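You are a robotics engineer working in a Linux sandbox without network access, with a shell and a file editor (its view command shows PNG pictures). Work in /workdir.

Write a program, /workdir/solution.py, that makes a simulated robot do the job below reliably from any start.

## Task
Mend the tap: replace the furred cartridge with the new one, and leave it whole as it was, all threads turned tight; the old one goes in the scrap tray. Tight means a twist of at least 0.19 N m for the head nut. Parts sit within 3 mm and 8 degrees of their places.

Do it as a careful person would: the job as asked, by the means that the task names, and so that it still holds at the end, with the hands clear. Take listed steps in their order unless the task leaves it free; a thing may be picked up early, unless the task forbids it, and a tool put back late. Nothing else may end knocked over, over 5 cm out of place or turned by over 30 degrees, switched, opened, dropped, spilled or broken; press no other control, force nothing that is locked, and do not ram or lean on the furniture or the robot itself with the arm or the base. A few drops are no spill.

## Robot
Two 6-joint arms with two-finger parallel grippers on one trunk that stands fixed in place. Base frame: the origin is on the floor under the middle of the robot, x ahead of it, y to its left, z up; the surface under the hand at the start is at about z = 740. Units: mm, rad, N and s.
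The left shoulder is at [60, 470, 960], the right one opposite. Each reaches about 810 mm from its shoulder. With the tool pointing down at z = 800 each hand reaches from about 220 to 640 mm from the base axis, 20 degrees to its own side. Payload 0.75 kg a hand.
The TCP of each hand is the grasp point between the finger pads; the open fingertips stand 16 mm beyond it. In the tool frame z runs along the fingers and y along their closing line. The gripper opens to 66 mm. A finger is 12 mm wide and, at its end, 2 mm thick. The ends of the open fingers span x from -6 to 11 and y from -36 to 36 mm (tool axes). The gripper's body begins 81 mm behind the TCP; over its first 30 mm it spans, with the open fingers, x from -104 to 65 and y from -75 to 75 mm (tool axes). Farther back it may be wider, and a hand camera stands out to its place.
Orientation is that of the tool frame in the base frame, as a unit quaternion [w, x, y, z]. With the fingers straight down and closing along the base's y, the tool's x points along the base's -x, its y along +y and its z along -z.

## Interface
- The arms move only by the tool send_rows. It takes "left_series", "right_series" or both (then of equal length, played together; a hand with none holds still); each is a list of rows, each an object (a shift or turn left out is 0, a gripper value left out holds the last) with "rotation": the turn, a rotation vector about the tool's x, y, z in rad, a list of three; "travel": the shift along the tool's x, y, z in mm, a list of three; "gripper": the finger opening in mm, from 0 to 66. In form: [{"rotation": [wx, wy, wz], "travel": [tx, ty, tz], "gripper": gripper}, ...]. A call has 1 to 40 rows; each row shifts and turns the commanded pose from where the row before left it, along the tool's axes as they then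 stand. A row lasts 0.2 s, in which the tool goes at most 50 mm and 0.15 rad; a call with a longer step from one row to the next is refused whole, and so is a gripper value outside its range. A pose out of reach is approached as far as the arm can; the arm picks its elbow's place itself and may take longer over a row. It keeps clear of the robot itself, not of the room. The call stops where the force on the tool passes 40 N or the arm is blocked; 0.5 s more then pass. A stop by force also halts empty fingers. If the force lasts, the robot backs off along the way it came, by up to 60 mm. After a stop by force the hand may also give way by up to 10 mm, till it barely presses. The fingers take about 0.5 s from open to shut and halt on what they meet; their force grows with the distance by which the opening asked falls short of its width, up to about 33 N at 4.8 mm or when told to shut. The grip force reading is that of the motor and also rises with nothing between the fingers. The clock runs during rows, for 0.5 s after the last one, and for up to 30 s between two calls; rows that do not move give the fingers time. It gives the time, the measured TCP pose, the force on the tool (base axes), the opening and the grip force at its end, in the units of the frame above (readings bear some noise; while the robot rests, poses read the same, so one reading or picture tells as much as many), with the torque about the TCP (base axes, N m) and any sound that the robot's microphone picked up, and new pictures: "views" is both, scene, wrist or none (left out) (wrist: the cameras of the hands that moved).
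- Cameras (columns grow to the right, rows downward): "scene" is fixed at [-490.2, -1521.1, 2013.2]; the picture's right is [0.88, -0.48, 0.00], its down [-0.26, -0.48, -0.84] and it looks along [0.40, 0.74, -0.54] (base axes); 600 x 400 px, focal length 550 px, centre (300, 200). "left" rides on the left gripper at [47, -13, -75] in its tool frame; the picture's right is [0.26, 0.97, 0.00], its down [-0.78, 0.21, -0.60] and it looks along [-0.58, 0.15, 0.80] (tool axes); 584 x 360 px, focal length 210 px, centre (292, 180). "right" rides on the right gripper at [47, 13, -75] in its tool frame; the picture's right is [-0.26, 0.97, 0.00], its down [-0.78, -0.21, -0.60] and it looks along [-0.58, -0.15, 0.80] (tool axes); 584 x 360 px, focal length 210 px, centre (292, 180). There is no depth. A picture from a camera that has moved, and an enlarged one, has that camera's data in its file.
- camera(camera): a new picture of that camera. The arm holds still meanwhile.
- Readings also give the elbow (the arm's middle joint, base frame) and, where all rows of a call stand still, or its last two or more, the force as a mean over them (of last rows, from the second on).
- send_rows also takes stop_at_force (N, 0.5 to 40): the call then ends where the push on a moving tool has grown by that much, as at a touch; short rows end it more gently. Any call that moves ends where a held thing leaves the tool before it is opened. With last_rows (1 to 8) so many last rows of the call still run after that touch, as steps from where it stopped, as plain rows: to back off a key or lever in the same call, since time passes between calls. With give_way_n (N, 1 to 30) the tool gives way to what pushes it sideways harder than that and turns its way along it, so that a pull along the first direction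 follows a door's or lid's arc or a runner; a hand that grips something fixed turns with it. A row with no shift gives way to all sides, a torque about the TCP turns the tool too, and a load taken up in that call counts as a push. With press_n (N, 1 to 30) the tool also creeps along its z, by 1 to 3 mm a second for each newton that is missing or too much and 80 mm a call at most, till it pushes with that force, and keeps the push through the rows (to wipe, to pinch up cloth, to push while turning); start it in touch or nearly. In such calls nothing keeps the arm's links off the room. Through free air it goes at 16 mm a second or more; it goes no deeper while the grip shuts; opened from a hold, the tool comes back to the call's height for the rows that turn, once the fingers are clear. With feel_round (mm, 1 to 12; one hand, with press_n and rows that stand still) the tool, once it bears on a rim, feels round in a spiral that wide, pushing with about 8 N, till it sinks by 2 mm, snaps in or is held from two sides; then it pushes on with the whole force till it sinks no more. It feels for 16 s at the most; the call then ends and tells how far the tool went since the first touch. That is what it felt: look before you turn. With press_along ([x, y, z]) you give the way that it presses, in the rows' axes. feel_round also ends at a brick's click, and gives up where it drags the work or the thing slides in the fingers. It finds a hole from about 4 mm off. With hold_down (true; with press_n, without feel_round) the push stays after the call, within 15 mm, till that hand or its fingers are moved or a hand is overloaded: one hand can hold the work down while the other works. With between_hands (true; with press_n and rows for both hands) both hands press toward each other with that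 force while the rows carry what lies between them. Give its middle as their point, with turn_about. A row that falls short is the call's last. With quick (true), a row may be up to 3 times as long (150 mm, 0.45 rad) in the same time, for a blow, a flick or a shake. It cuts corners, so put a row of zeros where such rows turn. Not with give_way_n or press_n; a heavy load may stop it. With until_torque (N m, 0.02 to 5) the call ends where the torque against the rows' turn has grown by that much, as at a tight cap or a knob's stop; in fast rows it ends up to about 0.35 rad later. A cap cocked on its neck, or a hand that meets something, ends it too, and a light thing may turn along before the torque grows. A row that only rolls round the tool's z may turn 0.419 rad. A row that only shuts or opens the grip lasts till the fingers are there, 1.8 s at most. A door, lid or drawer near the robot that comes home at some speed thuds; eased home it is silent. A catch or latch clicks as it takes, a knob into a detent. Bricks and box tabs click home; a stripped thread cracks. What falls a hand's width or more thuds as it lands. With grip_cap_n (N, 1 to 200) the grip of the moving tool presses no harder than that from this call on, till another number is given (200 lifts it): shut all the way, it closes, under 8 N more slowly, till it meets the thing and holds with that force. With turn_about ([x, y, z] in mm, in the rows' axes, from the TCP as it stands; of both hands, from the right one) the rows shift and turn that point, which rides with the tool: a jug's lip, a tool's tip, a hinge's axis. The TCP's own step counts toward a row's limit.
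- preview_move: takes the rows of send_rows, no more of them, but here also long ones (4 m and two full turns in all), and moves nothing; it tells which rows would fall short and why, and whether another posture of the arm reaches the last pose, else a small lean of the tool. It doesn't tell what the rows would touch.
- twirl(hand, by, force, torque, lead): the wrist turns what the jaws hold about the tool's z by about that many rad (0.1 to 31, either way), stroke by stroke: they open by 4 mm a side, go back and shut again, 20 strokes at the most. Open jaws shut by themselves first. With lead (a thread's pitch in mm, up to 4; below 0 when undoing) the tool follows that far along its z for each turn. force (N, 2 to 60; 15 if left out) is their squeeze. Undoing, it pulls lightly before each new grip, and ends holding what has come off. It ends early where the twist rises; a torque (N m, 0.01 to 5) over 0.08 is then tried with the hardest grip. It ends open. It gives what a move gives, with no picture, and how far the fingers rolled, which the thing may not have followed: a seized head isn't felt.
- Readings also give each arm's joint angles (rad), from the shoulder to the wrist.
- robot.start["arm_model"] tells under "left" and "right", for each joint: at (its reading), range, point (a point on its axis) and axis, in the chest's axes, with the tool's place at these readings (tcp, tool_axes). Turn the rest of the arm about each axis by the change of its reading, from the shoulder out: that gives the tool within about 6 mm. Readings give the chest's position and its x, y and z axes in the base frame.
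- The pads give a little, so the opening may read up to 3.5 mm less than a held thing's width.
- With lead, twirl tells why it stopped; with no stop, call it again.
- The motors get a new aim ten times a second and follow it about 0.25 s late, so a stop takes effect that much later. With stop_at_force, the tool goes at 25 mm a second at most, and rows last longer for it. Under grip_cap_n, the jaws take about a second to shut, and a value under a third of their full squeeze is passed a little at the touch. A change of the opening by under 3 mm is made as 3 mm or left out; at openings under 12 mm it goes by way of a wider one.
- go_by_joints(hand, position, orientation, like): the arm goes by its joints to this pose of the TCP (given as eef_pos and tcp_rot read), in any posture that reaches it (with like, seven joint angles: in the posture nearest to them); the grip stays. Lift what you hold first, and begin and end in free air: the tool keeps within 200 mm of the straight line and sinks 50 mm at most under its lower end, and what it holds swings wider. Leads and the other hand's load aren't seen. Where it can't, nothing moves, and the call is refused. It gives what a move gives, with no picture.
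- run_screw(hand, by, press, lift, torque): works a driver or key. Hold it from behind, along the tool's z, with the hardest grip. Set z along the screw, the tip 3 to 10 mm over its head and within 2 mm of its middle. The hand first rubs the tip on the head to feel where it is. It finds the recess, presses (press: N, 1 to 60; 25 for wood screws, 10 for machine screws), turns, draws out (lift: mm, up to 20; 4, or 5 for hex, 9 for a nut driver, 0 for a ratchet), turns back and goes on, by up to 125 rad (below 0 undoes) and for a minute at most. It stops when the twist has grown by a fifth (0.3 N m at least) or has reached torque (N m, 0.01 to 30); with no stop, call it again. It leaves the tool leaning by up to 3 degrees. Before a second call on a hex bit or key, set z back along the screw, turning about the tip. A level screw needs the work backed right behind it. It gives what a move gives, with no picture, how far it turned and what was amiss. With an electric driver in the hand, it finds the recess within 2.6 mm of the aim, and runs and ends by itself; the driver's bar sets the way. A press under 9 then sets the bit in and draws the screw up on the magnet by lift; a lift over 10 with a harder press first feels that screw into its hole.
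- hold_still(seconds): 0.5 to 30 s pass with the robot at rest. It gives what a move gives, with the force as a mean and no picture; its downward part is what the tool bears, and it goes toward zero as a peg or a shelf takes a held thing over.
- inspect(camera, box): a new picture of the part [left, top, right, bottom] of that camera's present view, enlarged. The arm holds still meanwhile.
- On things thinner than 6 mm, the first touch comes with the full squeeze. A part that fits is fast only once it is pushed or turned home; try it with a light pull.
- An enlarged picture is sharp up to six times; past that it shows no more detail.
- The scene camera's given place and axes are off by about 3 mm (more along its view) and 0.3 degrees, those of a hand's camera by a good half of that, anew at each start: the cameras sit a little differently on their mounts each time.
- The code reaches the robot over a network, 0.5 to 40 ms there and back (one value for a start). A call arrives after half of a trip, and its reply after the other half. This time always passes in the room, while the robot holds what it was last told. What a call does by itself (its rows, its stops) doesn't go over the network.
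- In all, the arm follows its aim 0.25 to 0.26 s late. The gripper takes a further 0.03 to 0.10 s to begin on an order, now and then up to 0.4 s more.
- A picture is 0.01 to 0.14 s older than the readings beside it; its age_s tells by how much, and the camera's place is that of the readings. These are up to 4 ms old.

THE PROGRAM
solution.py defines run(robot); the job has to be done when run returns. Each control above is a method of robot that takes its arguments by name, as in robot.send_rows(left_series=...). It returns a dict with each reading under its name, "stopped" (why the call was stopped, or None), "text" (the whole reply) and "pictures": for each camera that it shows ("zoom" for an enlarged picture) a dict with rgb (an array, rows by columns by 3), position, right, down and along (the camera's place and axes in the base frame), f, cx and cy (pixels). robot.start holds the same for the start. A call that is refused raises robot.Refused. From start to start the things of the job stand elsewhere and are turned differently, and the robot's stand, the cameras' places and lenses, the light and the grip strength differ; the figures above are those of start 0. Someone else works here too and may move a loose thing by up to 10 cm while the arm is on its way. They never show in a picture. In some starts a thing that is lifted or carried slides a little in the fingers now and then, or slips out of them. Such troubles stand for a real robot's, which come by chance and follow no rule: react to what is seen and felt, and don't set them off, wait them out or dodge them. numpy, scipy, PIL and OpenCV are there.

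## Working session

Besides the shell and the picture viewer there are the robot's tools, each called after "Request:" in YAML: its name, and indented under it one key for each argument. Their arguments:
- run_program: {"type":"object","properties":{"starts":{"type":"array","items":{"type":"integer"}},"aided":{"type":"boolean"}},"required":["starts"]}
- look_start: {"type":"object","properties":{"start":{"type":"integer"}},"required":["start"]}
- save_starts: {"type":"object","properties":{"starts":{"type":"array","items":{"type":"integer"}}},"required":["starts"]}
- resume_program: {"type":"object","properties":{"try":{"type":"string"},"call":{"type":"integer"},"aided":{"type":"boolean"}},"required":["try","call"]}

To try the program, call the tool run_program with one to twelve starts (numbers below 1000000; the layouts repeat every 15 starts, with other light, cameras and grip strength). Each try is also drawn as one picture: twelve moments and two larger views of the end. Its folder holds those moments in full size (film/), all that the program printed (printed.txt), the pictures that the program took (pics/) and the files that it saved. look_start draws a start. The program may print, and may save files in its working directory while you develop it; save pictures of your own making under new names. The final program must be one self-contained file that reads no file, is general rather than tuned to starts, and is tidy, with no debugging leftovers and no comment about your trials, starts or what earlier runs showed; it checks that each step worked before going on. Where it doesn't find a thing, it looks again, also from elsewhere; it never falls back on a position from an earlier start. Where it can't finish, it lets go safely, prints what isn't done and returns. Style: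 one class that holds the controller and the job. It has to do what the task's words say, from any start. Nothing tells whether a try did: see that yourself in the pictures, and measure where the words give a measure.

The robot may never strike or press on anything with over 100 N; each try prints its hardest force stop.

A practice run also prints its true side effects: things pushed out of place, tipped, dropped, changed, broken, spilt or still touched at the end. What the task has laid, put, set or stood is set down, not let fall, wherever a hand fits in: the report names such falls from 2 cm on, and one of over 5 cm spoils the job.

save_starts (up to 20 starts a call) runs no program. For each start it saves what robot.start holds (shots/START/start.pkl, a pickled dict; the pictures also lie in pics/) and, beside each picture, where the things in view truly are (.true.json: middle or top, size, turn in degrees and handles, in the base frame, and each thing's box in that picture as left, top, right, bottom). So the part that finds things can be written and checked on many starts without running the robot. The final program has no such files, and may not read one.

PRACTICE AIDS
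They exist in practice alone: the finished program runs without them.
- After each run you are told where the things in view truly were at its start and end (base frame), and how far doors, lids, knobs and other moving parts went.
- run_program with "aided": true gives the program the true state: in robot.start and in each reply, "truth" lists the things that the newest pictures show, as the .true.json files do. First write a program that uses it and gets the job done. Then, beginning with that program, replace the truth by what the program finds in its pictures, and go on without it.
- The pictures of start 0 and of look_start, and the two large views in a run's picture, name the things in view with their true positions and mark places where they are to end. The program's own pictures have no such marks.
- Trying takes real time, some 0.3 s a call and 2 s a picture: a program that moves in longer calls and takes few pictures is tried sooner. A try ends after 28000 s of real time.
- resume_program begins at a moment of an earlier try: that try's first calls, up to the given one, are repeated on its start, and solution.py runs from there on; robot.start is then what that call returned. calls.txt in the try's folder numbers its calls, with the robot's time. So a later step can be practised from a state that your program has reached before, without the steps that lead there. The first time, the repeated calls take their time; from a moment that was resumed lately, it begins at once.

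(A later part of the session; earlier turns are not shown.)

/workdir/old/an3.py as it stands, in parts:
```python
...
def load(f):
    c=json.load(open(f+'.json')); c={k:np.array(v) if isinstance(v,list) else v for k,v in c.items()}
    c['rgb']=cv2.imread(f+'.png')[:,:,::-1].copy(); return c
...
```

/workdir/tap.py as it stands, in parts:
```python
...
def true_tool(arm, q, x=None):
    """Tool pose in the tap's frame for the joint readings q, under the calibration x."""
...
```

Request:
run_program:
  starts: [4,9,1,7]
  aided: true

```text
start 4: the program ran to its end; ended at 274 s after 166 calls; force stops 2, the hardest at 62 N; side effects: tp nut is still touched; picture: runs/019_start4/film.png
truly, at the start (base frame, mm): new cartridge middle [446.0, -175.0, 789.0], turned -90.0 degrees; head nut middle [396.0, -40.0, 871.0], turned -90.0 degrees; push cap middle [396.0, -40.0, 904.0], turned -90.0 degrees; scrap top [414.0, 162.0, 744.0], turned -109.0 degrees; leaflet middle [619.0, -127.0, 873.0], turned -88.0 degrees; blue connector middle [398.0, -424.0, 748.0], turned -90.0 degrees; scrap tray middle [414.0, 162.0, 755.0], turned -109.0 degrees; blue tube middle [270.0, -460.0, 743.0]; blue connector middle [398.0, -496.0, 748.0], turned -90.0 degrees
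truly, at the end (base frame, mm): new cartridge middle [446.0, -175.0, 789.0], turned -90.0 degrees; return spring middle [396.0, -40.0, 903.0], turned -5.0 degrees; head nut middle [396.0, -40.0, 879.0], turned -7.0 degrees; push cap middle [327.0, -174.0, 758.0], turned -138.0 degrees; furred cartridge middle [396.0, -40.0, 871.0], turned -88.0 degrees; scrap top [414.0, 162.0, 744.0], turned -109.0 degrees; scrap tray middle [414.0, 162.0, 755.0], turned -109.0 degrees; leaflet middle [619.0, -127.0, 873.0], turned -88.0 degrees; blue connector middle [398.0, -424.0, 748.0], turned -90.0 degrees
89 0.74 0.95 0.01 1.46 0.01]
   TEXT 44 ['heard: pop']
   HOLD cap off [-0.3 -1.6  0.1] tilt 0 gap 36.5 
   lower#57 12(2.8,3.7|3) 8(1.5,2.3|2) 5(1.2,1.8|3) 3(1.3,2.0|2) -0(1.1,2.0|5) -0(1.3,2.1|11) -> -0.5
#57 t=78 let go cap r p=[ -66.2 -132.7   23.5] Fz=11.0 Tz=0.0 gap=36.5 q=[ 0.83  0.53  1.9  -0.04  0.72  0.82]
   after push cap c=[ -69. -134.   18.] tilt=0 yaw=-138.0 believed [ -68.7  -132.85   -0.54]
   sight#66 r at [  1.  -3. 201.] good=122 shift=[-0.09 -0.08 -0.07] rot=[-0.02  0.02 -0.01]
undo 0 1.62 False 41.3
undo 1 1.5 False 43.0
undo 2 1.62 False 42.8
undo 3 1.88 False 41.3
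undo 4 2.49 False 42.8
   STOP 117 send_rows stopped in row 17 (right hand): the force on the tool passed its limit at 59 N (the readings are from after the stop); the commanded pose is now the measured one
undo 5 2.48 False 0.0
undo 6 2.5 False 43.3
undo 7 1.26 False 41.6
   STOP 158 send_rows stopped in row 14 (right hand): the force on the tool passed its limit at 62 N (the readings are from after the stop); the commanded pose is now the measured one
undo 8 1.45 False 0.0
Traceback (most recent call last):
  File "solution.py", line 33, in run
    try: s.run(); print('DONE')
         ~~~~~^^
  File "/workdir/tap.py", line 798, in run
    self.unscrew()
    ~~~~~~~~~~~~^^
  File "/workdir/tap.py", line 747, in unscrew
    self.start_stroke(arm, 2.)
    ~~~~~~~~~~~~~~~~~^^^^^^^^^
  File "/workdir/tap.py", line 720, in start_stroke
    self.settle(arm, goal, 1.)
    ~~~~~~~~~~~^^^^^^^^^^^^^^^
  File "/workdir/tap.py", line 435, in settle
    self.follow(arm, [target])
    ~~~~~~~~~~~^^^^^^^^^^^^^^^
  File "/workdir/dbg.py", line 43, in follow
    super().follow(arm,*a,**k)
    ~~~~~~~~~~~~~~^^^^^^^^^^^^
  File "/workdir/tap.py", line 397, in follow
    stopped = self.send(arm, path + arm.sag + FRICTION * leads, **options)
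  File "/workdir/tap.py", line 378, in send
    stopped = self.call("send_rows", **{arm.name + "_series": rows[:40]}, **options)["stopped"]
              ~~~~~~~~~^^^^^^^^^^^^^^^^^^^^^^^^^^^^^^^^^^^^^^^^^^^^^^^^^^^^^^^^^^^^^
  File "/workdir/dbg.py", line 18, in call
    r=super().call(control,**kw); s.ncall+=1
  File "/workdir/tap.py", line 357, in call
    reply = getattr(self.robot, control)(**arguments)
Refused: row 1 steps farther than a row can; nothing moved

start 9: the program ran to its end; ended at 109 s after 81 calls; force stops 0; side effects: none; picture: runs/019_start9/film.png
truly, at the start (base frame, mm): new cartridge middle [446.0, -75.0, 789.0], turned -90.0 degrees; head nut middle [396.0, 60.0, 871.0], turned -90.0 degrees; push cap middle [396.0, 60.0, 904.0], turned -90.0 degrees; scrap top [312.0, 262.0, 744.0], turned -90.0 degrees; scrap tray middle [312.0, 262.0, 755.0], turned -90.0 degrees; leaflet middle [617.0, 57.0, 873.0], turned -90.0 degrees; blue connector middle [398.0, -324.0, 748.0], turned -90.0 degrees
truly, at the end (base frame, mm): new cartridge middle [446.0, -75.0, 789.0], turned -90.0 degrees; return spring middle [396.0, 60.0, 896.0], turned -90.0 degrees; head nut middle [396.0, 60.0, 871.0], turned -90.0 degrees; push cap middle [327.0, -72.0, 758.0], turned -48.0 degrees; furred cartridge middle [396.0, 60.0, 871.0], turned -90.0 degrees; scrap top [312.0, 262.0, 744.0], turned -90.0 degrees; leaflet middle [617.0, 57.0, 873.0], turned -90.0 degrees; scrap tray middle [312.0, 262.0, 755.0], turned -90.0 degrees; blue tube middle [270.0, -360.0, 743.0]; blue connector middle [398.0, -324.0, 748.0], turned -90.0 degrees; blue connector middle [398.0, -396.0, 748.0], turned -90.0 degrees; pink connector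 middle [398.0, -454.0, 748.0], turned -90.0 degrees
2 -0.04]
   sight#23 r at [ -75. -116.  229.] good=143 shift=[-1.32 -1.21 -0.24] rot=[-0.14  0.02 -0.04]
   sight#25 r at [-42. -63. 239.] good=174 shift=[ 0.12  0.12 -0.33] rot=[-0.03 -0.05  0.1 ]
   sight#27 r at [-16. -22. 214.] good=69 shift=[-0.54 -0.04 -0.85] rot=[ 0.09  0.11 -0.06]
   sight#30 r at [  1.   0. 218.] good=40 shift=[ 0.23  0.06 -0.6 ] rot=[ 0.06  0.01 -0.03]
   locate push cap c=[  0.   0. 164.] tilt=0 yaw=-90.0 believed [  0.   0. 145.]
#51 t=69 close cap foot=[10.81 -0.   23.68] lean=0.40 r p=[  0.1   0.8 171. ] Fz=-0.4 Tz=0.03 gap=36.5 q=[0.97 0.79 0.9  0.07 1.1  0.06]
   TEXT 53 ['heard: pop']
   HOLD cap off [ 0.7 -0.3 -0.4] tilt 0 gap 36.5 
   lower#66 11(0.3,1.2|2) 8(0.3,0.9|3) 4(-0.1,0.3|4) 2(-0.4,-0.0|3) 0(0.5,2.4|4) 0(0.7,3.1|10) -> 0.4
#66 t=86 let go cap r p=[ -69.4 -131.2   26.5] Fz=9.5 Tz=-0.01 gap=36.5 q=[ 0.81  0.62  1.78  0.68  0.6  -1.31]
   after push cap c=[ -69. -132.   18.] tilt=0 yaw=-48.0 believed [ -69.3  -130.88    0.78]
   sight#76 l at [  0.  -0. 202.] good=148 shift=[-0.1   0.02 -0.54] rot=[ 0.04  0.03 -0.06]
Traceback (most recent call last):
  File "solution.py", line 33, in run
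    try: s.run(); print('DONE')
         ~~~~~^^
  File "/workdir/tap.py", line 798, in run
    self.unscrew()
    ~~~~~~~~~~~~^^
  File "/workdir/tap.py", line 747, in unscrew
    self.start_stroke(arm, 2.)
    ~~~~~~~~~~~~~~~~~^^^^^^^^^
  File "/workdir/tap.py", line 720, in start_stroke
    self.settle(arm, goal, 1.)
    ~~~~~~~~~~~^^^^^^^^^^^^^^^
  File "/workdir/tap.py", line 435, in settle
    self.follow(arm, [target])
    ~~~~~~~~~~~^^^^^^^^^^^^^^^
  File "/workdir/dbg.py", line 43, in follow
    super().follow(arm,*a,**k)
    ~~~~~~~~~~~~~~^^^^^^^^^^^^
  File "/workdir/tap.py", line 397, in follow
    stopped = self.send(arm, path + arm.sag + FRICTION * leads, **options)
  File "/workdir/tap.py", line 378, in send
    stopped = self.call("send_rows", **{arm.name + "_series": rows[:40]}, **options)["stopped"]
              ~~~~~~~~~^^^^^^^^^^^^^^^^^^^^^^^^^^^^^^^^^^^^^^^^^^^^^^^^^^^^^^^^^^^^^
  File "/workdir/dbg.py", line 18, in call
    r=super().call(control,**kw); s.ncall+=1
  File "/workdir/tap.py", line 357, in call
    reply = getattr(self.robot, control)(**arguments)
Refused: row 1 steps farther than a row can; nothing moved

start 1: the program ran to its end; ended at 617 s after 513 calls; force stops 0; side effects: none; picture: runs/019_start1/film.png
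truly, at the start (base frame, mm): new cartridge middle [496.0, -175.0, 789.0], turned -90.0 degrees; head nut middle [446.0, -40.0, 871.0], turned -90.0 degrees; push cap middle [446.0, -40.0, 904.0], turned -90.0 degrees; scrap top [401.0, 134.0, 744.0], turned -57.0 degrees; scrap tray middle [401.0, 134.0, 755.0], turned -57.0 degrees; leaflet middle [690.0, -10.0, 873.0], turned -84.0 degrees; blue connector middle [448.0, -424.0, 748.0], turned -90.0 degrees; blue tube middle [320.0, -460.0, 743.0]
truly, at the end (base frame, mm): new cartridge middle [295.0, -75.0, 757.0], turned -36.0 degrees; thrust ring middle [446.0, -112.0, 749.0], turned 75.0 degrees; return spring middle [446.0, -40.0, 896.0], turned -86.0 degrees; head nut middle [446.0, -40.0, 871.0], turned -90.0 degrees; push cap middle [446.0, -40.0, 904.0], turned -88.0 degrees; furred cartridge middle [403.0, 129.0, 789.0], turned -109.0 degrees; blue tube middle [320.0, -460.0, 743.0]; blue connector middle [448.0, -424.0, 748.0], turned -90.0 degrees; scrap tray middle [401.0, 134.0, 755.0], turned -57.0 degrees; blue connector middle [448.0, -496.0, 748.0], turned -90.0 degrees; pink connector middle [448.0, -554.0, 748.0], turned -90.0 degrees
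74.3 -213.4   26.7] Fz=0.6 Tz=-0.03 gap=43.1 q=[ 0.52  0.44  2.09  0.3   0.53 -1.  ]
   HOLD nut off [ 0.7  1.7 -0.1] tilt 0 gap 43.1 
   sight#340 r at [  6.   2. 206.] good=71 shift=[-0.09  0.24  0.38] rot=[ 0.06 -0.02  0.03]
   lower#379 66(-0.4,0.5|1) 63(-0.4,0.4|1) 57(-0.8,-0.4|-1) 57(-0.3,-0.0|2) 53(-0.6,-0.4|1) 52(0.0,0.3|2) 46(-0.5,-0.5|2) 43(0.1,0.3|2) 39(0.2,0.2|2) 33(-0.7,-0.5|2) 30(-0.3,0.0|3) 28(-0.4,-0.2|3) 22(-0.4,-0.3|1) 20(-0.4,-0.3|1) 17(0.1,0.5|2) 13(-0.4,0.0|2) 10(0.2,0.5|2) 4(-1.1,-0.8|1) 2(-0.9,-0.6|2) 0(-1.1,-0.3|6) 0(-1.0,-0.2|8) -> 0.1
nut short 0.05344718236702306
#379 t=437 let go nut r p=[  1.3   2.3 144.7] Fz=7.7 Tz=0.0 gap=43.1 q=[0.83 0.76 1.   0.   1.22 0.08]
   after head nut c=[  0.   0. 139.] tilt=0 yaw=-74.0 believed [ -1.18  -0.5  117.63]
   sight#386 r at [  1.   0. 203.] good=69 shift=[0.04 0.07 0.2 ] rot=[-0.01 -0.05  0.07]
screw 2.0694447995596605 0.12 None 143.20667044717112
screw 2.067602451177361 0.12 None 139.00851597754843
screw 2.077199444251066 0.15 None 137.63190977976444
screw 2.0714355896683645 0.11 None 137.34211532646646
   STOP 445 send_rows stopped in row 25 (right hand): the torque grew by the amount asked; the commanded pose is now the measured one
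screw 1.4399776595529528 -0.49 stopped in row 25 (right hand): the torque grew by the amount asked; the commanded pose is now the measured one 136.28932161843906
1.44:0.23 1.46:0.36 1.50:0.29 1.53:0.26 1.56:0.05 1.60:0.07 1.63:0.13 1.65:0.13 1.68:0.22 1.70:0.40 1.73:0.48 1.76:0.46 1.79:0.49 1.82:0.45 1.85:0.46 1.88:0.57
   locate push cap c=[ -72. -143.   18.] tilt=0 yaw=-92.0 believed [ -70.07 -132.53    0.19]
MOVED cap
   locate push cap c=[ -72. -143.   18.] tilt=0 yaw=-92.0 believed [ -72.   -143.      0.19]
#479 t=583 close cap foot=[ 5.71 -0.   23.67] lean=0.19 r p=[ -71.3 -142.    24.5] Fz=-0.2 Tz=0.03 gap=37.6 q=[0.72 0.52 1.93 0.02 0.54 0.06]
   HOLD cap off [0.8 1.4 0.3] tilt 1 gap 37.6 
   sight#488 r at [ -4.   3. 209.] good=75 shift=[0.02 0.03 0.04] rot=[ 0.01 -0.01  0.01]
   lower#507 34(-1.1,-1.7|2) 33(-0.9,-1.5|2) 33(-0.3,-0.7|3) 29(-0.3,-0.5|2) 26(-0.3,-0.3|3) 20(-0.5,-0.3|3) 16(-0.5,-0.2|3) 13(-0.3,0.2|4) 8(-0.8,-0.2|3) 6(-0.4,0.1|3) 3(-0.9,-0.2|3) 1(-0.6,0.1|5) 1(-0.4,0.4|11) -> 0.8
cap short 0.7638827552900977
   TEXT 508 ['heard: snap']
#508 t=609 let go cap r p=[  0.8   1.2 168.1] Fz=14.4 Tz=0.05 gap=37.5 q=[ 0.83  0.74  0.96 -0.    1.28  0.08]
   after push cap c=[  0.   0. 164.] tilt=0 yaw=-88.0 believed [ -0.     0.27 143.67]
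DONE

start 7: the program ran to its end; ended at 341 s after 219 calls; force stops 2, the hardest at 61 N; side effects: none; picture: runs/019_start7/film.png
truly, at the start (base frame, mm): new cartridge middle [496.0, -225.0, 789.0], turned -90.0 degrees; head nut middle [446.0, -90.0, 871.0], turned -90.0 degrees; push cap middle [446.0, -90.0, 904.0], turned -90.0 degrees; scrap top [445.0, 129.0, 744.0], turned -94.0 degrees; scrap tray middle [445.0, 129.0, 755.0], turned -94.0 degrees; blue connector middle [448.0, -474.0, 748.0], turned -90.0 degrees; blue tube middle [320.0, -510.0, 743.0]; blue connector middle [448.0, -546.0, 748.0], turned -90.0 degrees; pink connector middle [448.0, -604.0, 748.0], turned -90.0 degrees
truly, at the end (base frame, mm): new cartridge middle [496.0, -225.0, 789.0], turned -90.0 degrees; return spring middle [447.0, -90.0, 903.0], turned -167.0 degrees; head nut middle [446.0, -90.0, 879.0], turned -165.0 degrees; push cap middle [377.0, -225.0, 758.0], turned -54.0 degrees; furred cartridge middle [446.0, -90.0, 871.0], turned -90.0 degrees; scrap top [445.0, 129.0, 744.0], turned -94.0 degrees; leaflet middle [716.0, -59.0, 873.0], turned -85.0 degrees; scrap tray middle [445.0, 129.0, 755.0], turned -94.0 degrees; blue connector middle [448.0, -474.0, 748.0], turned -90.0 degrees
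#11 l at [-88. 131. 241.] good=100 shift=[ 1.61  1.97 -0.38] rot=[ 0.3  -0.06  0.72]
   sight#13 l at [-14.  19. 217.] good=0 shift=[-0.14 -0.1  -0.02] rot=[ 0.    0.   -0.05]
   sight#17 r at [-35. -35. 255.] good=178 shift=[ -2.97 -14.93  -0.05] rot=[2.08 3.57 0.84]
   sight#19 r at [-34. -36. 245.] good=142 shift=[-0.18 -1.15 -0.25] rot=[ 0.03  0.06 -0.05]
   sight#21 r at [-34. -35. 249.] good=190 shift=[-0.02 -0.39 -0.24] rot=[-0.1   0.02 -0.09]
   sight#23 r at [-80. -78. 229.] good=150 shift=[0.17 0.43 0.25] rot=[ 0.04 -0.06 -0.05]
   sight#25 r at [-37. -34. 237.] good=193 shift=[-0.22  0.14 -0.18] rot=[-0.01  0.02  0.02]
   sight#27 r at [-17. -18. 215.] good=189 shift=[0.15 0.02 0.35] rot=[ 0.03 -0.03  0.04]
   sight#30 r at [  3.   3. 215.] good=185 shift=[ 0.03 -0.07 -0.16] rot=[ 0.   -0.02  0.07]
   locate push cap c=[  0.   0. 164.] tilt=0 yaw=-90.0 believed [  0.   0. 145.]
#48 t=66 close cap foot=[ 3.34 -0.   23.99] lean=-0.00 r p=[  2.4   2.5 169. ] Fz=0.5 Tz=0.0 gap=37.4 q=[ 0.81  0.74  0.94 -0.07  1.45  0.04]
   TEXT 49 ['heard: pop']
   HOLD cap off [-0.2 -1.   0.5] tilt 0 gap 37.4 
   lower#63 11(3.1,2.2|0) 9(3.4,2.6|3) 5(1.5,1.3|2) 2(1.6,1.2|3) -1(1.6,1.3|6) -1(1.9,1.4|14) -> -0.8
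#63 t=82 let go cap r p=[ -67.5 -130.2   23.2] Fz=13.8 Tz=-0.03 gap=37.4 q=[ 0.7   0.53  1.89 -0.07  0.7  -0.7 ]
   after push cap c=[ -69. -135.   18.] tilt=0 yaw=-54.0 believed [ -68.43 -133.71   -0.58]
   sight#72 r at [ -0.   0. 200.] good=166 shift=[-0.08  0.06 -0.16] rot=[ 0.01  0.02 -0.04]
undo 0 1.38 False 41.5
undo 1 1.77 False 41.5
undo 2 1.37 False 43.2
undo 3 1.39 False 41.8
undo 4 3.24 False 41.3
   STOP 127 send_rows stopped in row 17 (right hand): the force on the tool passed its limit at 61 N (the readings are from after the stop); the commanded pose is now the measured one
undo 5 2.82 False 0.0
undo 6 1.07 False 42.2
undo 7 1.08 False 41.3
undo 8 1.34 False 43.2
   STOP 178 send_rows stopped in row 11 (right hand): the force on the tool passed its limit at 42 N (the readings are from after the stop); the commanded pose is now the measured one
undo 9 0.39 False 0.0
undo 10 1.01 False 43.2
undo 11 0.35 False 41.3
Traceback (most recent call last):
  File "solution.py", line 33, in run
    try: s.run(); print('DONE')
         ~~~~~^^
  File "/workdir/tap.py", line 798, in run
    self.unscrew()
    ~~~~~~~~~~~~^^
  File "/workdir/tap.py", line 762, in unscrew
    raise Trouble("the nut does not come off")
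tap.Trouble: the nut does not come off
```

```bash
cd /workdir && cut -c1-330 runs/019_start1/printed.txt | head -90; python3 - <<'E'
import pickle,numpy as np,sys
sys.path.insert(0,'/workdir')
from tap import *
np.set_printoptions(precision=2,suppress=True,linewidth=200)
d=pickle.load(open('runs/019_start4/trace.pkl','rb')); R=d['right']
for t in d['trace'][66:135]:
    P=true_tool(R,t['qr'],t['xr'])[0]; C=true_tool(R,t['cr'],t['xr'])[0]; r=t['r']
    rows=t['kw'].get('right_series',[])
    print(t['n'],len(rows),[x.get('gripper') for x in rows[:1]],P[:3,3],'cmd',C[:3,3],'q6 %.2f'%t['qr'][5],r['right_wrist_force'],r['right_torque'][2],r['right_finger_gap'])
E
```

```text
origin [446. -40. 740.] tray [-45. 174.]
   sight#3 l at [-72.  96. 257.] good=108 shift=[-13.06 -24.81   3.54] rot=[-3.22  0.06 -0.07]
   sight#5 l at [-69.  98. 247.] good=119 shift=[ 0.68  2.6  -0.08] rot=[-0.03 -0.    0.05]
   sight#7 l at [-67.  97. 251.] good=166 shift=[-0.06 -0.83 -0.42] rot=[-0.08  0.08  0.  ]
   sight#9 l at [-106.  147.  231.] good=129 shift=[-0.85 -0.39  0.22] rot=[ 0.26 -0.33 -0.1 ]
   sight#11 l at [-69.  97. 240.] good=140 shift=[ 0.24  0.06 -0.41] rot=[0.   0.   0.17]
   sight#13 l at [-13.  22. 216.] good=95 shift=[ 0.47  0.19 -0.01] rot=[ 0.12 -0.25 -0.07]
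   sight#17 r at [-32. -36. 255.] good=191 shift=[ -5.84 -10.26  -0.49] rot=[ 1.   -1.33  4.64]
   sight#19 r at [-34. -36. 248.] good=138 shift=[-1.86 -0.95 -0.18] rot=[-0.02  0.04  0.02]
   sight#21 r at [-35. -36. 249.] good=197 shift=[ 0.39 -1.01 -0.05] rot=[ 0.04 -0.05 -0.13]
   sight#23 r at [-77. -83. 230.] good=162 shift=[0.04 0.46 0.61] rot=[-0.05 -0.07 -0.05]
   sight#25 r at [-34. -34. 238.] good=191 shift=[-0.25  0.46 -0.52] rot=[0.05 0.02 0.09]
   sight#27 r at [-17. -18. 215.] good=137 shift=[-0.21  0.03  0.5 ] rot=[ 0.02  0.02 -0.08]
   sight#30 r at [  1.   2. 219.] good=97 shift=[ 0.23 -0.11 -0.28] rot=[-0.07 -0.06  0.08]
   locate push cap c=[  0.   0. 164.] tilt=0 yaw=-90.0 believed [  0.   0. 145.]
#43 t=62 close cap foot=[ 6.39 -0.   23.92] lean=0.20 r p=[  0.6   1.4 169.7] Fz=-0.6 Tz=0.03 gap=37.1 q=[ 0.83  0.73  0.97 -0.    1.27  0.08]
   TEXT 44 ['heard: pop']
   HOLD cap off [ 1.2 -0.7  0.3] tilt 1 gap 36.3 
   lower#58 8(-2.3,0.3|2) 7(1.0,2.7|2) 4(-0.2,1.8|2) 0(-0.6,1.5|4) 0(0.1,2.3|7) -> 0.3
#58 t=78 let go cap r p=[ -68.8 -131.7   25. ] Fz=7.3 Tz=-0.04 gap=36.3 q=[0.74 0.53 1.91 0.01 0.52 0.08]
   after push cap c=[ -69. -134.   18.] tilt=0 yaw=-100.0 believed [ -70.07 -132.53    0.19]
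   sight#67 r at [  1.  -1. 200.] good=77 shift=[0.14 0.02 0.3 ] rot=[ 0.04 -0.03 -0.03]
undo 0 0.73 False 41.3
undo 1 1.55 False 41.4
undo 2 1.15 False 43.0
undo 3 1.45 False 42.1
undo 4 1.7 True 41.3
   sight#123 r at [ -0.  -0. 212.] good=72 shift=[-0.2   0.04 -0.1 ] rot=[-0.01  0.05  0.01]
   locate head nut c=[  0.   0. 139.] tilt=0 yaw=-55.0 believed [  0.    0.  117.5]
#137 t=204 close nut foot=[ 6.41 -0.   25.56] lean=0.19 r p=[  0.4   1.5 143.8] Fz=1.1 Tz=-0.05 gap=42.3 q=[0.83 0.75 1.01 0.01 1.21 0.08]
   HOLD nut off [ 1.2 -0.9  0.1] tilt 0 gap 41.4 
   lower#153 8(-4.6,-2.5|2) 3(-7.0,-3.4|2) 1(-6.9,-3.4|3) -0(-6.2,-2.8|7) -0(-4.5,-1.7|16) -> -0.5
#153 t=223 let go nut r p=[ -73.9 -215.5   25.9] Fz=16.4 Tz=0.0 gap=41.3 q=[ 0.53  0.43  2.1   0.24  0.5  -0.67]
   after head nut c=[ -74. -217.   21.] tilt=0 yaw=-45.0 believed [ -74.95 -216.78   -0.46]
   sight#162 r at [  1.   2. 176.] good=83 shift=[ 0.14 -0.06  0.06] rot=[ 0.01  0.   -0.03]
   locate thrust ring c=[  0.  -1. 136.] tilt=0 yaw=-91.0 believed [  0.    0.  131.5]
   lower#179 5(-1.0,-1.6|2) 5(-0.9,-1.8|2) 4(-1.1,-1.9|-0) 4(-1.0,-2.0|-0) 5(0.7,0.3|2) 5(1.6,1.1|4) 2(1.0,0.7|3) 2(1.5,1.3|11) -> 1.9
#205 t=267 close ring foot=[ 5.86 -0.   23.41] lean=0.19 r p=[  0.5   1.3 155.6] Fz=0.4 Tz=-0.04 gap=29.0 q=[0.83 0.75 0.98 0.01 1.25 0.09]
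   HOLD ring off [ 0.1 -0.2  1.3] tilt 0 gap 29.0 
   sight#215 r at [  47. -136.  129.] good=144 shift=[ 0.11 -0.19  0.39] rot=[ 0.08 -0.04 -0.12]
   lower#236 52(-2.2,-0.8|3) 49(-1.8,-0.6|2) 44(-1.3,-0.2|3) 42(-1.4,-0.3|3) 38(-1.0,-0.2|4) 35(-0.8,-0.2|2) 31(-1.0,0.0|3) 28(-1.0,-0.1|2) 25(-0.5,0.3|3) 21(-0.4,0.5|3) 18(-0.7,0.4|3) 14(-0.1,0.4|3) 10(-0.3,0.1|3) 6(-0.6,0.1|2) 3(-0.1,0.5|3) 0(-0.3,0.4|3) -0(-0.4,0.3|7) -0(1.5,1.0|12) -> -0.1
ring short -0.12580804391272693
#236 t=293 let go ring r p=[  52.5 -133.3   73.5] Fz=12.0 Tz=0.0 gap=29.0 q=[0.59 0.67 1.42 0.01 0.88 0.08]
   after thrust ring c=[  51. -134.   55.] tilt=0 yaw=-106.0 believed [  51.   -133.71   49.2 ]
   sight#245 l at [ -1.  -2. 209.] good=69 shift=[ 0.25  0.16 -0.04] rot=[-0.02  0.02  0.07]
   locate furred cartridge c=[  0.   0. 131.] tilt=0 yaw=-90.0 believed [ 0.  0. 86.]
#258 t=320 close old cartridge foot=[37.96  0.   70.63] lean=0.50 l p=[ -0.5  -0.1 166.2] Fz=-0.7 Tz=0.05 gap=7.9 q=[ 0.92  0.79  0.94 -0.03  0.96  0.  ]
   HOLD old cartridge off [-0.3 -0.7 -0.2] tilt 3 gap 7.9 
   HOLD old cartridge off [-0.4 -0.3 -0.3] tilt 2 gap 7.9 
   lower#278 8(0.4,-0.2|2) 6(0.7,0.1|2) 2(1.2,0.0|3) 1(0.7,-1.6|5) 1(0.9,-1.9|10) -> 0.8
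#278 t=337 let go old cartridge l p=[-44.1 172.2  85. ] Fz=10.5 Tz=0.01 gap=7.9 q=[ 0.66  0.46  1.87  0.61  0.52 -1.15]
   after furred cartridge c=[-43. 169.  49.] tilt=0 yaw=-109.0 believed [-43.58 171.03   4.52]
   sight#288 r at [  49. -135.  125.] good=122 shift=[ 0.19  0.06 -0.11] rot=[ 0.01 -0.02  0.01]
   locate new cartridge c=[  50. -135.   49.] tilt=0 yaw=-91.0 believed [  50. -135.    4.]
#295 t=358 close new cartridge foot=[18.66 -0.   76.4 ] lean=0.21 r p=[  52.  -133.3   82.6] Fz=-1.4 Tz=-0.07 gap=7.9 q=[0.59 0.65 1.42 0.01 0.9  0.08]
   HOLD new cartridge off [ 1.4  1.1 -0.8] tilt 3 gap 7.9 
   sight#306 r at [  5.   1. 206.] good=73 shift=[-0.27 -0.39 -0.33] rot=[-0.13  0.07  0.01]
   lower#313 40(0.3,-0.6|1) 38(0.5,-0.3|2) 34(-0.2,-0.7|-1) 33(0.1,-0.2|9) -> 33.3
new short 33.330522180949544
#313 t=375 let go new cartridge r p=[  1.9   1.7 197.9] Fz=8.8 Tz=-0.04 gap=7.9 q=[0.83 0.71 0.91 0.   1.34 0.09]
   TEXT 315 ['heard: thud, thud']
   after new cartridge c=[-151.  -35.   17.] tilt=84 yaw=-36.0 believed [  0.84   0.21 119.43]
   locate head nut c=[ -74. -217.   21.] tilt=0 yaw=-45.0 believed [ -74.95 -216.78   -0.46]
#331 t=396 close nut foot=[ 8.69 -0.   25.94] lean=0.20 r p=[ -74.3 -213.4   26.7] Fz=0.6 Tz=-0.03 gap=43.1 q=[ 0.52  0.44  2.09  0.3   0.53 -1.  ]
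   HOLD nut off [ 0.7  1.7 -0.1] tilt 0 gap 43.1 
   sight#340 r at [  6.   2. 206.] good=71 shift=[-0.09  0.24  0.38] rot=[ 0.06 -0.02  0.03]
   lower#379 66(-0.4,0.5|1) 63(-0.4,0.4|1) 57(-0.8,-0.4|-1) 57(-0.3,-0.0|2) 53(-0.6,-0.4|1) 52(0.0,0.3|2) 46(-0.5,-0.5|2) 43(0.1,0.3|2) 39(0.2,0.2|2) 33(-0.7,-0.5|2) 30(-0.3,0.0|3) 28(-0.4,-0.2|3) 22(-0.4,-0.3|1) 20(-0.4,-0.3|1) 17(0.1,0.5|2) 13(-0.4,0.0|2) 10(0.2,0.5|2) 4(-1.1,-0.8|1) 2(-0.9,-0.6|2) 0(-1.1,-0.3|6) 0(-1.0,-0.2|8
nut short 0.05344718236702306
#379 t=437 let go nut r p=[  1.3   2.3 144.7] Fz=7.7 Tz=0.0 gap=43.1 q=[0.83 0.76 1.   0.   1.22 0.08]
   after head nut c=[  0.   0. 139.] tilt=0 yaw=-74.0 believed [ -1.18  -0.5  117.63]
   sight#386 r at [  1.   0. 203.] good=69 shift=[0.04 0.07 0.2 ] rot=[-0.01 -0.05  0.07]
screw 2.0694447995596605 0.12 None 143.20667044717112
screw 2.067602451177361 0.12 None 139.00851597754843
screw 2.077199444251066 0.15 None 137.63190977976444
screw 2.0714355896683645 0.11 None 137.34211532646646
   STOP 445 send_rows stopped in row 25 (right hand): the torque grew by the amount asked; the commanded pose is now the measured one
screw 1.4399776595529528 -0.49 stopped in row 25 (right hand): the torque grew by the amount asked; the commanded pose is now the measured one 136.28932161843906
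1.44:0.23 1.46:0.36 1.50:0.29 1.53:0.26 1.56:0.05 1.60:0.07 1.63:0.13 1.65:0.13 1.68:0.22 1.70:0.40 1.73:0.48 1.76:0.46 1.79:0.49 1.82:0.45 1.85:0.46 1.88:0.57
   locate push cap c=[ -72. -143.   18.] tilt=0 yaw=-92.0 believed [ -70.07 -132.53    0.19]
MOVED cap
   locate push cap c=[ -72. -143.   18.] tilt=0 yaw=-92.0 believed [ -72.   -143.      0.19]
#479 t=583 close cap foot=[ 5.71 -0.   23.67] lean=0.19 r p=[ -71.3 -142.    24.5] Fz=-0.2 Tz=0.03 gap=37.6 q=[0.72 0.52 1.93 0.02 0.54 0.06]
   HOLD cap off [0.8 1.4 0.3] tilt 1 gap 37.6 
   sight#488 r at [ -4.   3. 209.] good=75 shift=[0.02 0.03 0.04] rot=[ 0.01 -0.01  0.01]
   lower#507 34(-1.1,-1.7|2) 33(-0.9,-1.5|2) 33(-0.3,-0.7|3) 29(-0.3,-0.5|2) 26(-0.3,-0.3|3) 20(-0.5,-0.3|3) 16(-0.5,-0.2|3) 13(-0.3,0.2|4) 8(-0.8,-0.2|3) 6(-0.4,0.1|3) 3(-0.9,-0.2|3) 1(-0.6,0.1|5) 1(-0.4,0.4|11) -> 0.8
cap short 0.7638827552900977
   TEXT 508 ['heard: snap']
#508 t=609 let go cap r p=[  0.8   1.2 168.1] Fz=14.4 Tz=0.05 gap=37.5 q=[ 0.83  0.74  0.96 -0.    1.28  0.08]
   after push cap c=[  0.   0. 164.] tilt=0 yaw=-88.0 believed [ -0.     0.27 143.67]
DONE
67 11 [None] [ -2.25   1.47 136.67] cmd [ -2.57  -1.57 129.82] q6 0.02 [1.1, 1.2, 2.8] -0.09 61.5
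68 15 [None] [ -2.77  -0.14 131.95] cmd [ -2.53  -1.59 129.82] q6 1.99 [-0.8, -1.3, 0.9] 0.06 61.5
69 1 [None] [  0.61   0.56 135.86] cmd [  4.69   1.53 150.36] q6 1.99 [-1.3, -1.4, -4.3] -0.01 61.5
70 1 [None] [  1.51   0.58 136.95] cmd [ -0.12   0.46 139.8 ] q6 2.00 [2.8, 2.7, 0.2] 0.04 61.5
71 1 [0.0] [  0.24   0.05 136.91] cmd [ -0.12   0.46 139.8 ] q6 2.00 [9.1, 9.5, 5.1] 0.12 42.3
72 29 [None] [  0.65   0.39 138.53] cmd [ -0.17   0.43 141.39] q6 -2.00 [-5.5, -7.5, -4.3] -0.13 41.3
73 1 [None] [  0.66   0.37 138.53] cmd [ -0.09   0.28 142.47] q6 -2.00 [-5.9, -9.2, -5.8] 0.03 41.3
74 1 [60.0] [  0.66  -0.05 138.62] cmd [ -0.09   0.28 142.47] q6 -2.00 [-0.7, -1.4, -0.3] 0.03 60.3
75 29 [None] [  0.63  -0.13 139.44] cmd [ -0.05   0.3  142.47] q6 1.99 [1.9, 1.7, -0.5] 0.11 60.3
76 1 [None] [ -1.44  -0.95 136.89] cmd [ -1.97  -0.36 134.03] q6 2.00 [-6.4, -9.4, -0.2] -0.03 60.3
77 1 [None] [ -0.75  -0.92 136.78] cmd [  1.89  -1.92 137.62] q6 2.00 [-6.9, -9.2, -1.4] 0.05 60.3
78 1 [None] [  1.07  -0.03 139.7 ] cmd [  2.79   1.59 144.14] q6 2.00 [-5.9, -7.4, -1.8] 0.02 60.3
79 1 [None] [ -1.91  -2.22 135.28] cmd [ -2.73  -2.89 130.81] q6 1.99 [-5.0, -4.3, 2.1] 0.02 60.3
80 1 [None] [  1.7    1.38 139.93] cmd [  2.04   3.01 141.91] q6 2.00 [-7.3, -9.7, -1.1] 0.03 60.3
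81 1 [None] [ -0.11  -0.3  136.92] cmd [ -2.49  -1.85 135.97] q6 1.99 [4.6, 4.7, 1.5] 0.05 60.3
82 1 [None] [  0.42  -0.21 136.78] cmd [ -0.33  -0.21 140.71] q6 2.00 [5.2, 5.9, -1.5] 0.04 60.3
83 1 [0.0] [  1.03  -0.75 137.02] cmd [ -0.33  -0.21 140.71] q6 1.99 [-7.0, -9.6, -0.6] 0.05 43.0
84 29 [None] [ -1.25   0.84 138.51] cmd [ -0.38  -0.24 142.3 ] q6 -1.99 [-6.1, -6.9, -5.4] -0.14 43.0
85 1 [None] [ -1.33   0.86 138.51] cmd [ -1.48   0.93 142.3 ] q6 -1.99 [-6.2, -7.6, -5.2] -0.08 43.0
86 1 [60.0] [ -1.24   0.4  138.54] cmd [ -1.48   0.93 142.3 ] q6 -1.99 [-3.0, -4.9, -1.3] 0.06 60.1
87 29 [None] [ -0.32   1.11 140.09] cmd [ -1.44   0.95 142.3 ] q6 1.99 [7.0, 8.6, 0.9] 0.1 60.1
88 1 [None] [ -0.86   0.19 140.24] cmd [  0.13  -3.46 139.72] q6 2.00 [2.7, 4.8, 0.6] -0.06 60.1
89 1 [None] [  0.24  -0.82 139.88] cmd [  0.92  -3.75 139.14] q6 2.00 [3.6, 4.3, 0.7] -0.09 60.1
90 1 [None] [  0.06  -0.17 139.72] cmd [ -0.97  -1.84 138.78] q6 2.00 [5.8, 6.1, 1.8] -0.06 60.1
91 1 [None] [  0.26  -0.49 139.72] cmd [ -0.27  -0.04 142.36] q6 2.00 [0.5, 0.7, -0.6] 0.03 60.1
92 1 [0.0] [  0.64  -0.22 139.75] cmd [ -0.27  -0.04 142.36] q6 2.00 [-6.0, -7.7, -0.1] -0.04 42.8
93 29 [None] [ -0.24   0.58 141.37] cmd [ -0.32  -0.07 143.95] q6 -1.99 [2.6, 4.2, -1.2] -0.14 42.8
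94 1 [None] [ -0.27   0.66 141.46] cmd [ -0.57   0.71 144.01] q6 -1.99 [-2.2, -2.1, -3.3] -0.02 42.8
95 1 [60.0] [ -0.33   0.01 141.47] cmd [ -0.57   0.71 144.01] q6 -1.99 [-1.8, -2.2, -0.8] 0.03 59.9
96 29 [None] [ -0.38  -0.12 141.9 ] cmd [ -0.53   0.74 144.01] q6 2.00 [-1.4, -3.3, -1.7] 0.1 59.9
97 1 [None] [ -0.7   -0.21 142.05] cmd [ -0.72   0.01 144.52] q6 2.00 [-3.0, -2.6, -1.9] 0.01 59.9
98 1 [0.0] [  0.64  -0.29 142.18] cmd [ -0.72   0.01 144.52] q6 2.00 [-7.8, -10.3, -2.1] 0.04 41.3
99 29 [None] [ -0.42   0.82 144.06] cmd [ -0.76  -0.01 146.11] q6 -1.98 [-1.5, -1.0, -0.6] -0.12 41.3
100 1 [None] [ -0.45   0.85 144.15] cmd [ -0.74   0.96 146.69] q6 -1.98 [-6.3, -8.4, -2.0] 0.17 41.3
101 1 [60.0] [ -0.7    0.24 144.37] cmd [ -0.74   0.96 146.69] q6 -1.98 [-4.9, -5.4, -1.7] 0.04 60.3
102 29 [None] [  0.6    1.88 147.68] cmd [ -0.7    0.98 146.69] q6 2.00 [3.7, 4.1, 0.7] 0.1 60.3
103 1 [None] [  0.41  -0.38 143.11] cmd [  1.43  -2.86 148.88] q6 2.00 [9.8, 14.0, 0.1] 0.01 60.3
104 1 [None] [ -0.06  -1.9  142.8 ] cmd [ -0.26  -0.13 145.38] q6 2.00 [-3.6, -5.1, -3.3] 0.05 60.3
105 1 [0.0] [  1.49  -1.86 143.01] cmd [ -0.26  -0.13 145.38] q6 2.00 [-3.7, -5.5, -0.2] 0.02 42.8
106 29 [None] [ -1.56   1.12 145.5 ] cmd [ -0.3   -0.16 146.96] q6 -1.98 [6.3, 8.2, -0.5] -0.11 42.8
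107 3 [None] [ -2.98  -0.5  148.85] cmd [ -0.28  -0.12 155.94] q6 -1.99 [-3.2, -3.2, -5.3] -0.1 42.8
108 2 [None] [ -0.93   1.74 148.87] cmd [ -0.23  -0.07 146.96] q6 -1.99 [4.3, 5.1, -0.9] -0.05 42.8
109 1 [None] [ -2.05   0.4  149.12] cmd [ -1.58   2.01 151.13] q6 -1.99 [-5.5, -7.1, -3.0] -0.04 42.8
110 1 [60.0] [ -2.75   0.01 149.79] cmd [ -1.58   2.01 151.13] q6 -1.99 [-5.0, -4.8, -1.0] -0.03 59.9
111 29 [None] [ -1.26   1.54 152.55] cmd [ -1.54   2.03 151.13] q6 2.00 [-2.1, -3.2, -1.7] 0.08 59.9
112 1 [None] [ -0.42   0.93 147.75] cmd [  1.24  -2.79 149.66] q6 2.00 [10.9, 12.0, -0.3] 0.04 59.9
113 1 [None] [ -1.26  -1.47 144.9 ] cmd [  0.81  -3.96 135.45] q6 2.01 [-6.6, -8.4, -0.5] 0.09 59.9
114 1 [None] [ -0.14  -0.28 144.62] cmd [ -0.79  -3.49 135.62] q6 2.01 [0.6, 2.5, 2.4] 0.09 59.9
115 1 [None] [  0.07  -0.69 146.99] cmd [ -0.35  -0.83 143.07] q6 2.02 [0.2, -1.3, -0.8] 0.04 59.9
116 1 [0.0] [  0.57  -0.33 146.87] cmd [ -0.35  -0.83 143.07] q6 2.02 [8.1, 9.5, 4.5] 0.0 42.8
117 29 [None] [-13.06 -28.02 149.36] cmd [ -0.38  -0.84 144.66] q6 -0.10 [-6.0, -7.3, 7.3] 0.13 0.0
118 3 [None] [-13.24 -28.07 149.43] cmd [-13.06 -28.02 158.36] q6 -0.10 [-3.6, -5.3, -1.4] 0.1 0.0
119 2 [None] [-13.14 -27.91 149.34] cmd [-12.93 -27.88 149.34] q6 -0.10 [1.2, -2.1, 8.1] 0.06 0.0
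120 1 [None] [-13.17 -27.9  149.19] cmd [-13.45 -28.5  147.47] q6 -0.10 [1.7, -1.3, 10.0] 0.04 0.0
121 1 [60.0] [-13.15 -28.54 149.36] cmd [-13.45 -28.5  147.47] q6 -0.10 [-4.8, -5.1, -0.5] 0.01 60.1
122 16 [None] [-45.01   8.63 148.74] cmd [-13.4  -28.52 147.47] q6 1.98 [-6.2, 9.8, 0.5] 0.64 60.5
123 1 [None] [  7.7    1.54 139.93] cmd [  4.51  -3.3  138.64] q6 1.98 [-9.7, -12.2, 0.1] 0.05 60.1
124 1 [None] [ -0.88   9.85 141.05] cmd [ -3.33   3.03 144.46] q6 1.98 [-6.1, -7.5, -2.6] 0.07 60.1
125 1 [None] [  2.76   4.06 141.49] cmd [  3.74  -3.38 147.35] q6 1.98 [-5.3, -7.1, -2.4] 0.0 60.1
126 1 [None] [  2.42   3.53 141.57] cmd [  1.66  -2.42 148.92] q6 1.98 [-4.7, -5.4, -2.4] 0.07 60.1
127 1 [None] [  1.03   2.67 142.16] cmd [  0.41  -2.44 150.18] q6 1.98 [-4.3, -5.9, -3.4] -0.01 60.1
128 1 [None] [  1.61   3.53 143.31] cmd [  0.23  -3.52 150.92] q6 1.98 [5.0, 5.9, -0.2] 0.01 60.1
129 1 [None] [  0.96   2.42 143.33] cmd [ -1.28  -5.94 149.25] q6 1.98 [6.5, 7.4, -0.4] 0.07 60.1
130 1 [None] [  0.34   1.   143.31] cmd [ -2.25  -7.63 148.51] q6 1.98 [5.0, 6.0, -1.3] 0.04 60.1
131 1 [None] [ -0.32   0.05 143.45] cmd [ -2.73  -8.43 148.14] q6 1.98 [5.3, 6.7, -0.6] 0.04 60.1
132 1 [None] [ -0.81   0.1  143.44] cmd [ -3.34  -7.57 147.88] q6 1.98 [3.3, 2.2, -1.4] 0.08 60.1
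133 1 [0.0] [ -0.     0.34 143.42] cmd [ -3.34  -7.57 147.88] q6 1.99 [6.1, 4.7, -0.9] 0.09 43.3
134 29 [None] [ -1.03  -1.5  145.93] cmd [ -3.39  -7.61 149.47] q6 -2.01 [-4.4, -6.6, -3.0] -0.09 43.3
135 3 [None] [ -1.14  -1.79 149.49] cmd [ -3.41  -7.64 158.46] q6 -2.01 [-1.7, -3.3, -5.2] -0.06 43.3
```

```bash
cd /workdir && cat > lag.py <<'E'
import pickle,numpy as np,sys
sys.path.insert(0,'/workdir')
from tap import *
np.set_printoptions(precision=1,suppress=True,linewidth=200)
for run in sys.argv[1:]:
  d=pickle.load(open(run+'/trace.pkl','rb')); T=d['trace']
  for name in('right','left'):
    k=name[0]; rows=[]
    for a,b in zip(T,T[1:]):
        if name+'_series' not in b['kw'] or b['r']['stopped']: continue
        if b['r'][name+'_finger_force']>5 : continue
        q=b['q'+k]; dq=q-a['q'+k]; lag=(b['c'+k]-q)*1e3; n=len(b['kw'][name+'_series'])
        rows.append((q,dq*1e3,lag,n,b['s'+k]*1e3))
    if len(rows)<30: continue
    Q=np.array([r[0] for r in rows]); D=np.array([r[1] for r in rows]); Lg=np.array([r[2] for r in rows]); N=np.array([r[3] for r in rows]); S=np.array([r[4] for r in rows])
    a,b,c=np.cumsum(Q[:,[1,2,4]],1).T
    print(run,name,len(rows))
    for j in range(6):
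        for lab,m in(('1row',(N==1)&(np.abs(D[:,j])>1.5)),('multi',(N>1)&(np.abs(D[:,j])>10))):
            if m.sum()<6: continue
            up=m&(D[:,j]>0); dn=m&(D[:,j]<0)
            print(f'  j{j} {lab:5s} up n={up.sum():3d} {np.percentile(Lg[up,j],[10,50,90]) if up.any() else None}  down n={dn.sum():3d} {np.percentile(Lg[dn,j],[10,50,90]) if dn.any() else None}  sag {np.percentile(S[:,j],[10,50,90])}')
        m=(np.abs(D[:,j])<.7); print(f'     stuck n={m.sum()}',np.percentile(Lg[m,j],[0,10,50,90,100]) if m.any() else '')
E
python3 lag.py runs/019_start1 runs/019_start7
```

```text
runs/019_start1 right 202
  j0 1row  up n=  8 [1.7 3.3 5.1]  down n= 10 [-7.9 -6.2  3.8]  sag [-4.8 -2.   1.7]
  j0 multi up n=  5 [-1.1  6.6 10.9]  down n=  4 [-10.2  -1.7  20.3]  sag [-4.8 -2.   1.7]
     stuck n=147 [-13.1  -4.8  -1.9   1.3  15. ]
  j1 1row  up n= 26 [-31.8  -8.6  28.2]  down n= 19 [-43.5 -30.2 -20.2]  sag [-26.5 -12.6   1.6]
  j1 multi up n= 19 [-10.8   2.5  18. ]  down n= 15 [-25.1 -10.7   3.3]  sag [-26.5 -12.6   1.6]
     stuck n=71 [-38.3 -29.6 -10.    4.9  20.6]
  j2 1row  up n= 52 [11.7 28.8 51.5]  down n= 56 [ 5.5 21.  46.7]  sag [ 3.1 21.3 40. ]
  j2 multi up n= 19 [-2.  13.8 34.3]  down n= 27 [-9.2 10.4 42.5]  sag [ 3.1 21.3 40. ]
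     stuck n=27 [-22.3   2.5  20.   41.3  46.8]
  j3 1row  up n= 36 [-6.1  0.4  4.8]  down n= 45 [-4.4  0.8  3.1]  sag [-4.3 -0.5  2.6]
  j3 multi up n=  5 [-6.   1.1  2.9]  down n=  4 [-5.7 -4.6 -3.4]  sag [-4.3 -0.5  2.6]
     stuck n=67 [-16.1  -3.7   0.6   3.1   9.1]
  j4 1row  up n= 66 [-37.3 -25.9 -12.7]  down n= 57 [-30.  -21.8 -10. ]  sag [-31.5 -21.7  -4.4]
  j4 multi up n= 24 [-28.6 -11.8   5.2]  down n= 19 [-28.9 -22.4   0.2]  sag [-31.5 -21.7  -4.4]
     stuck n=16 [-36.4 -32.9 -23.3  -9.7   3.8]
  j5 1row  up n= 35 [-10.2  -2.5   5. ]  down n=  8 [-15.4  -5.   36.6]  sag [-10.6  -6.6   1.9]
  j5 multi up n= 16 [-6.7  4.2 29.4]  down n= 13 [-22.2 -17.    8.2]  sag [-10.6  -6.6   1.9]
     stuck n=90 [-14.4 -10.5  -6.9   0.4  45.6]
runs/019_start7 right 122
  j0 1row  up n=  8 [ 0.1  3.3 20.6]  down n= 10 [-11.3  -6.1  12.3]  sag [-5.7 -1.  13.9]
  j0 multi up n=  6 [-49.3  -2.4   5.7]  down n=  0 None  sag [-5.7 -1.  13.9]
     stuck n=84 [-14.1  -5.6  -1.   14.7  21.7]
  j1 1row  up n= 16 [-4.1  2.9 12.2]  down n=  5 [-31.9 -27.  -17.6]  sag [-16.4 -10.   -0.9]
  j1 multi up n=  7 [-6.9  1.9  5.5]  down n=  4 [-18.  -14.3  -4.8]  sag [-16.4 -10.   -0.9]
     stuck n=66 [-28.4 -17.6  -9.2  -0.2  14.4]
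  j2 1row  up n= 21 [-2.8  5.7 25.4]  down n= 19 [-14.2  -1.4   8.4]  sag [-4.5  6.4 13.5]
  j2 multi up n=  4 [ 8. 13. 22.]  down n= 10 [-14.6  -8.1   7.2]  sag [-4.5  6.4 13.5]
     stuck n=40 [-20.9  -5.    5.8  13.7  23.5]
  j3 1row  up n= 35 [-3.9  4.2 25.5]  down n= 28 [-4.9  6.6 26. ]  sag [ 0.3  6.9 23.3]
     stuck n=28 [-1.8 -0.7  6.5 26.  27.3]
  j4 1row  up n= 38 [-20.   -7.2   7.1]  down n= 43 [-19.3  -0.7  17.5]  sag [-13.8  -2.9  10.7]
  j4 multi up n=  8 [-4.9 -1.2  3.1]  down n=  8 [-10.8  -4.5  22.1]  sag [-13.8  -2.9  10.7]
     stuck n=9 [-24.2 -16.   -9.5  -3.4   8.9]
  j5 1row  up n= 45 [-23.4  -7.5   1.5]  down n=  1 [-33. -33. -33.]  sag [-20.6  -2.5   0. ]
  j5 multi up n= 17 [-15.5   1.2   9.9]  down n=  5 [-7.2 -4.8  4. ]  sag [-20.6  -2.5   0. ]
     stuck n=44 [-23.6  -8.2  -1.7   0.4   4.5]
```

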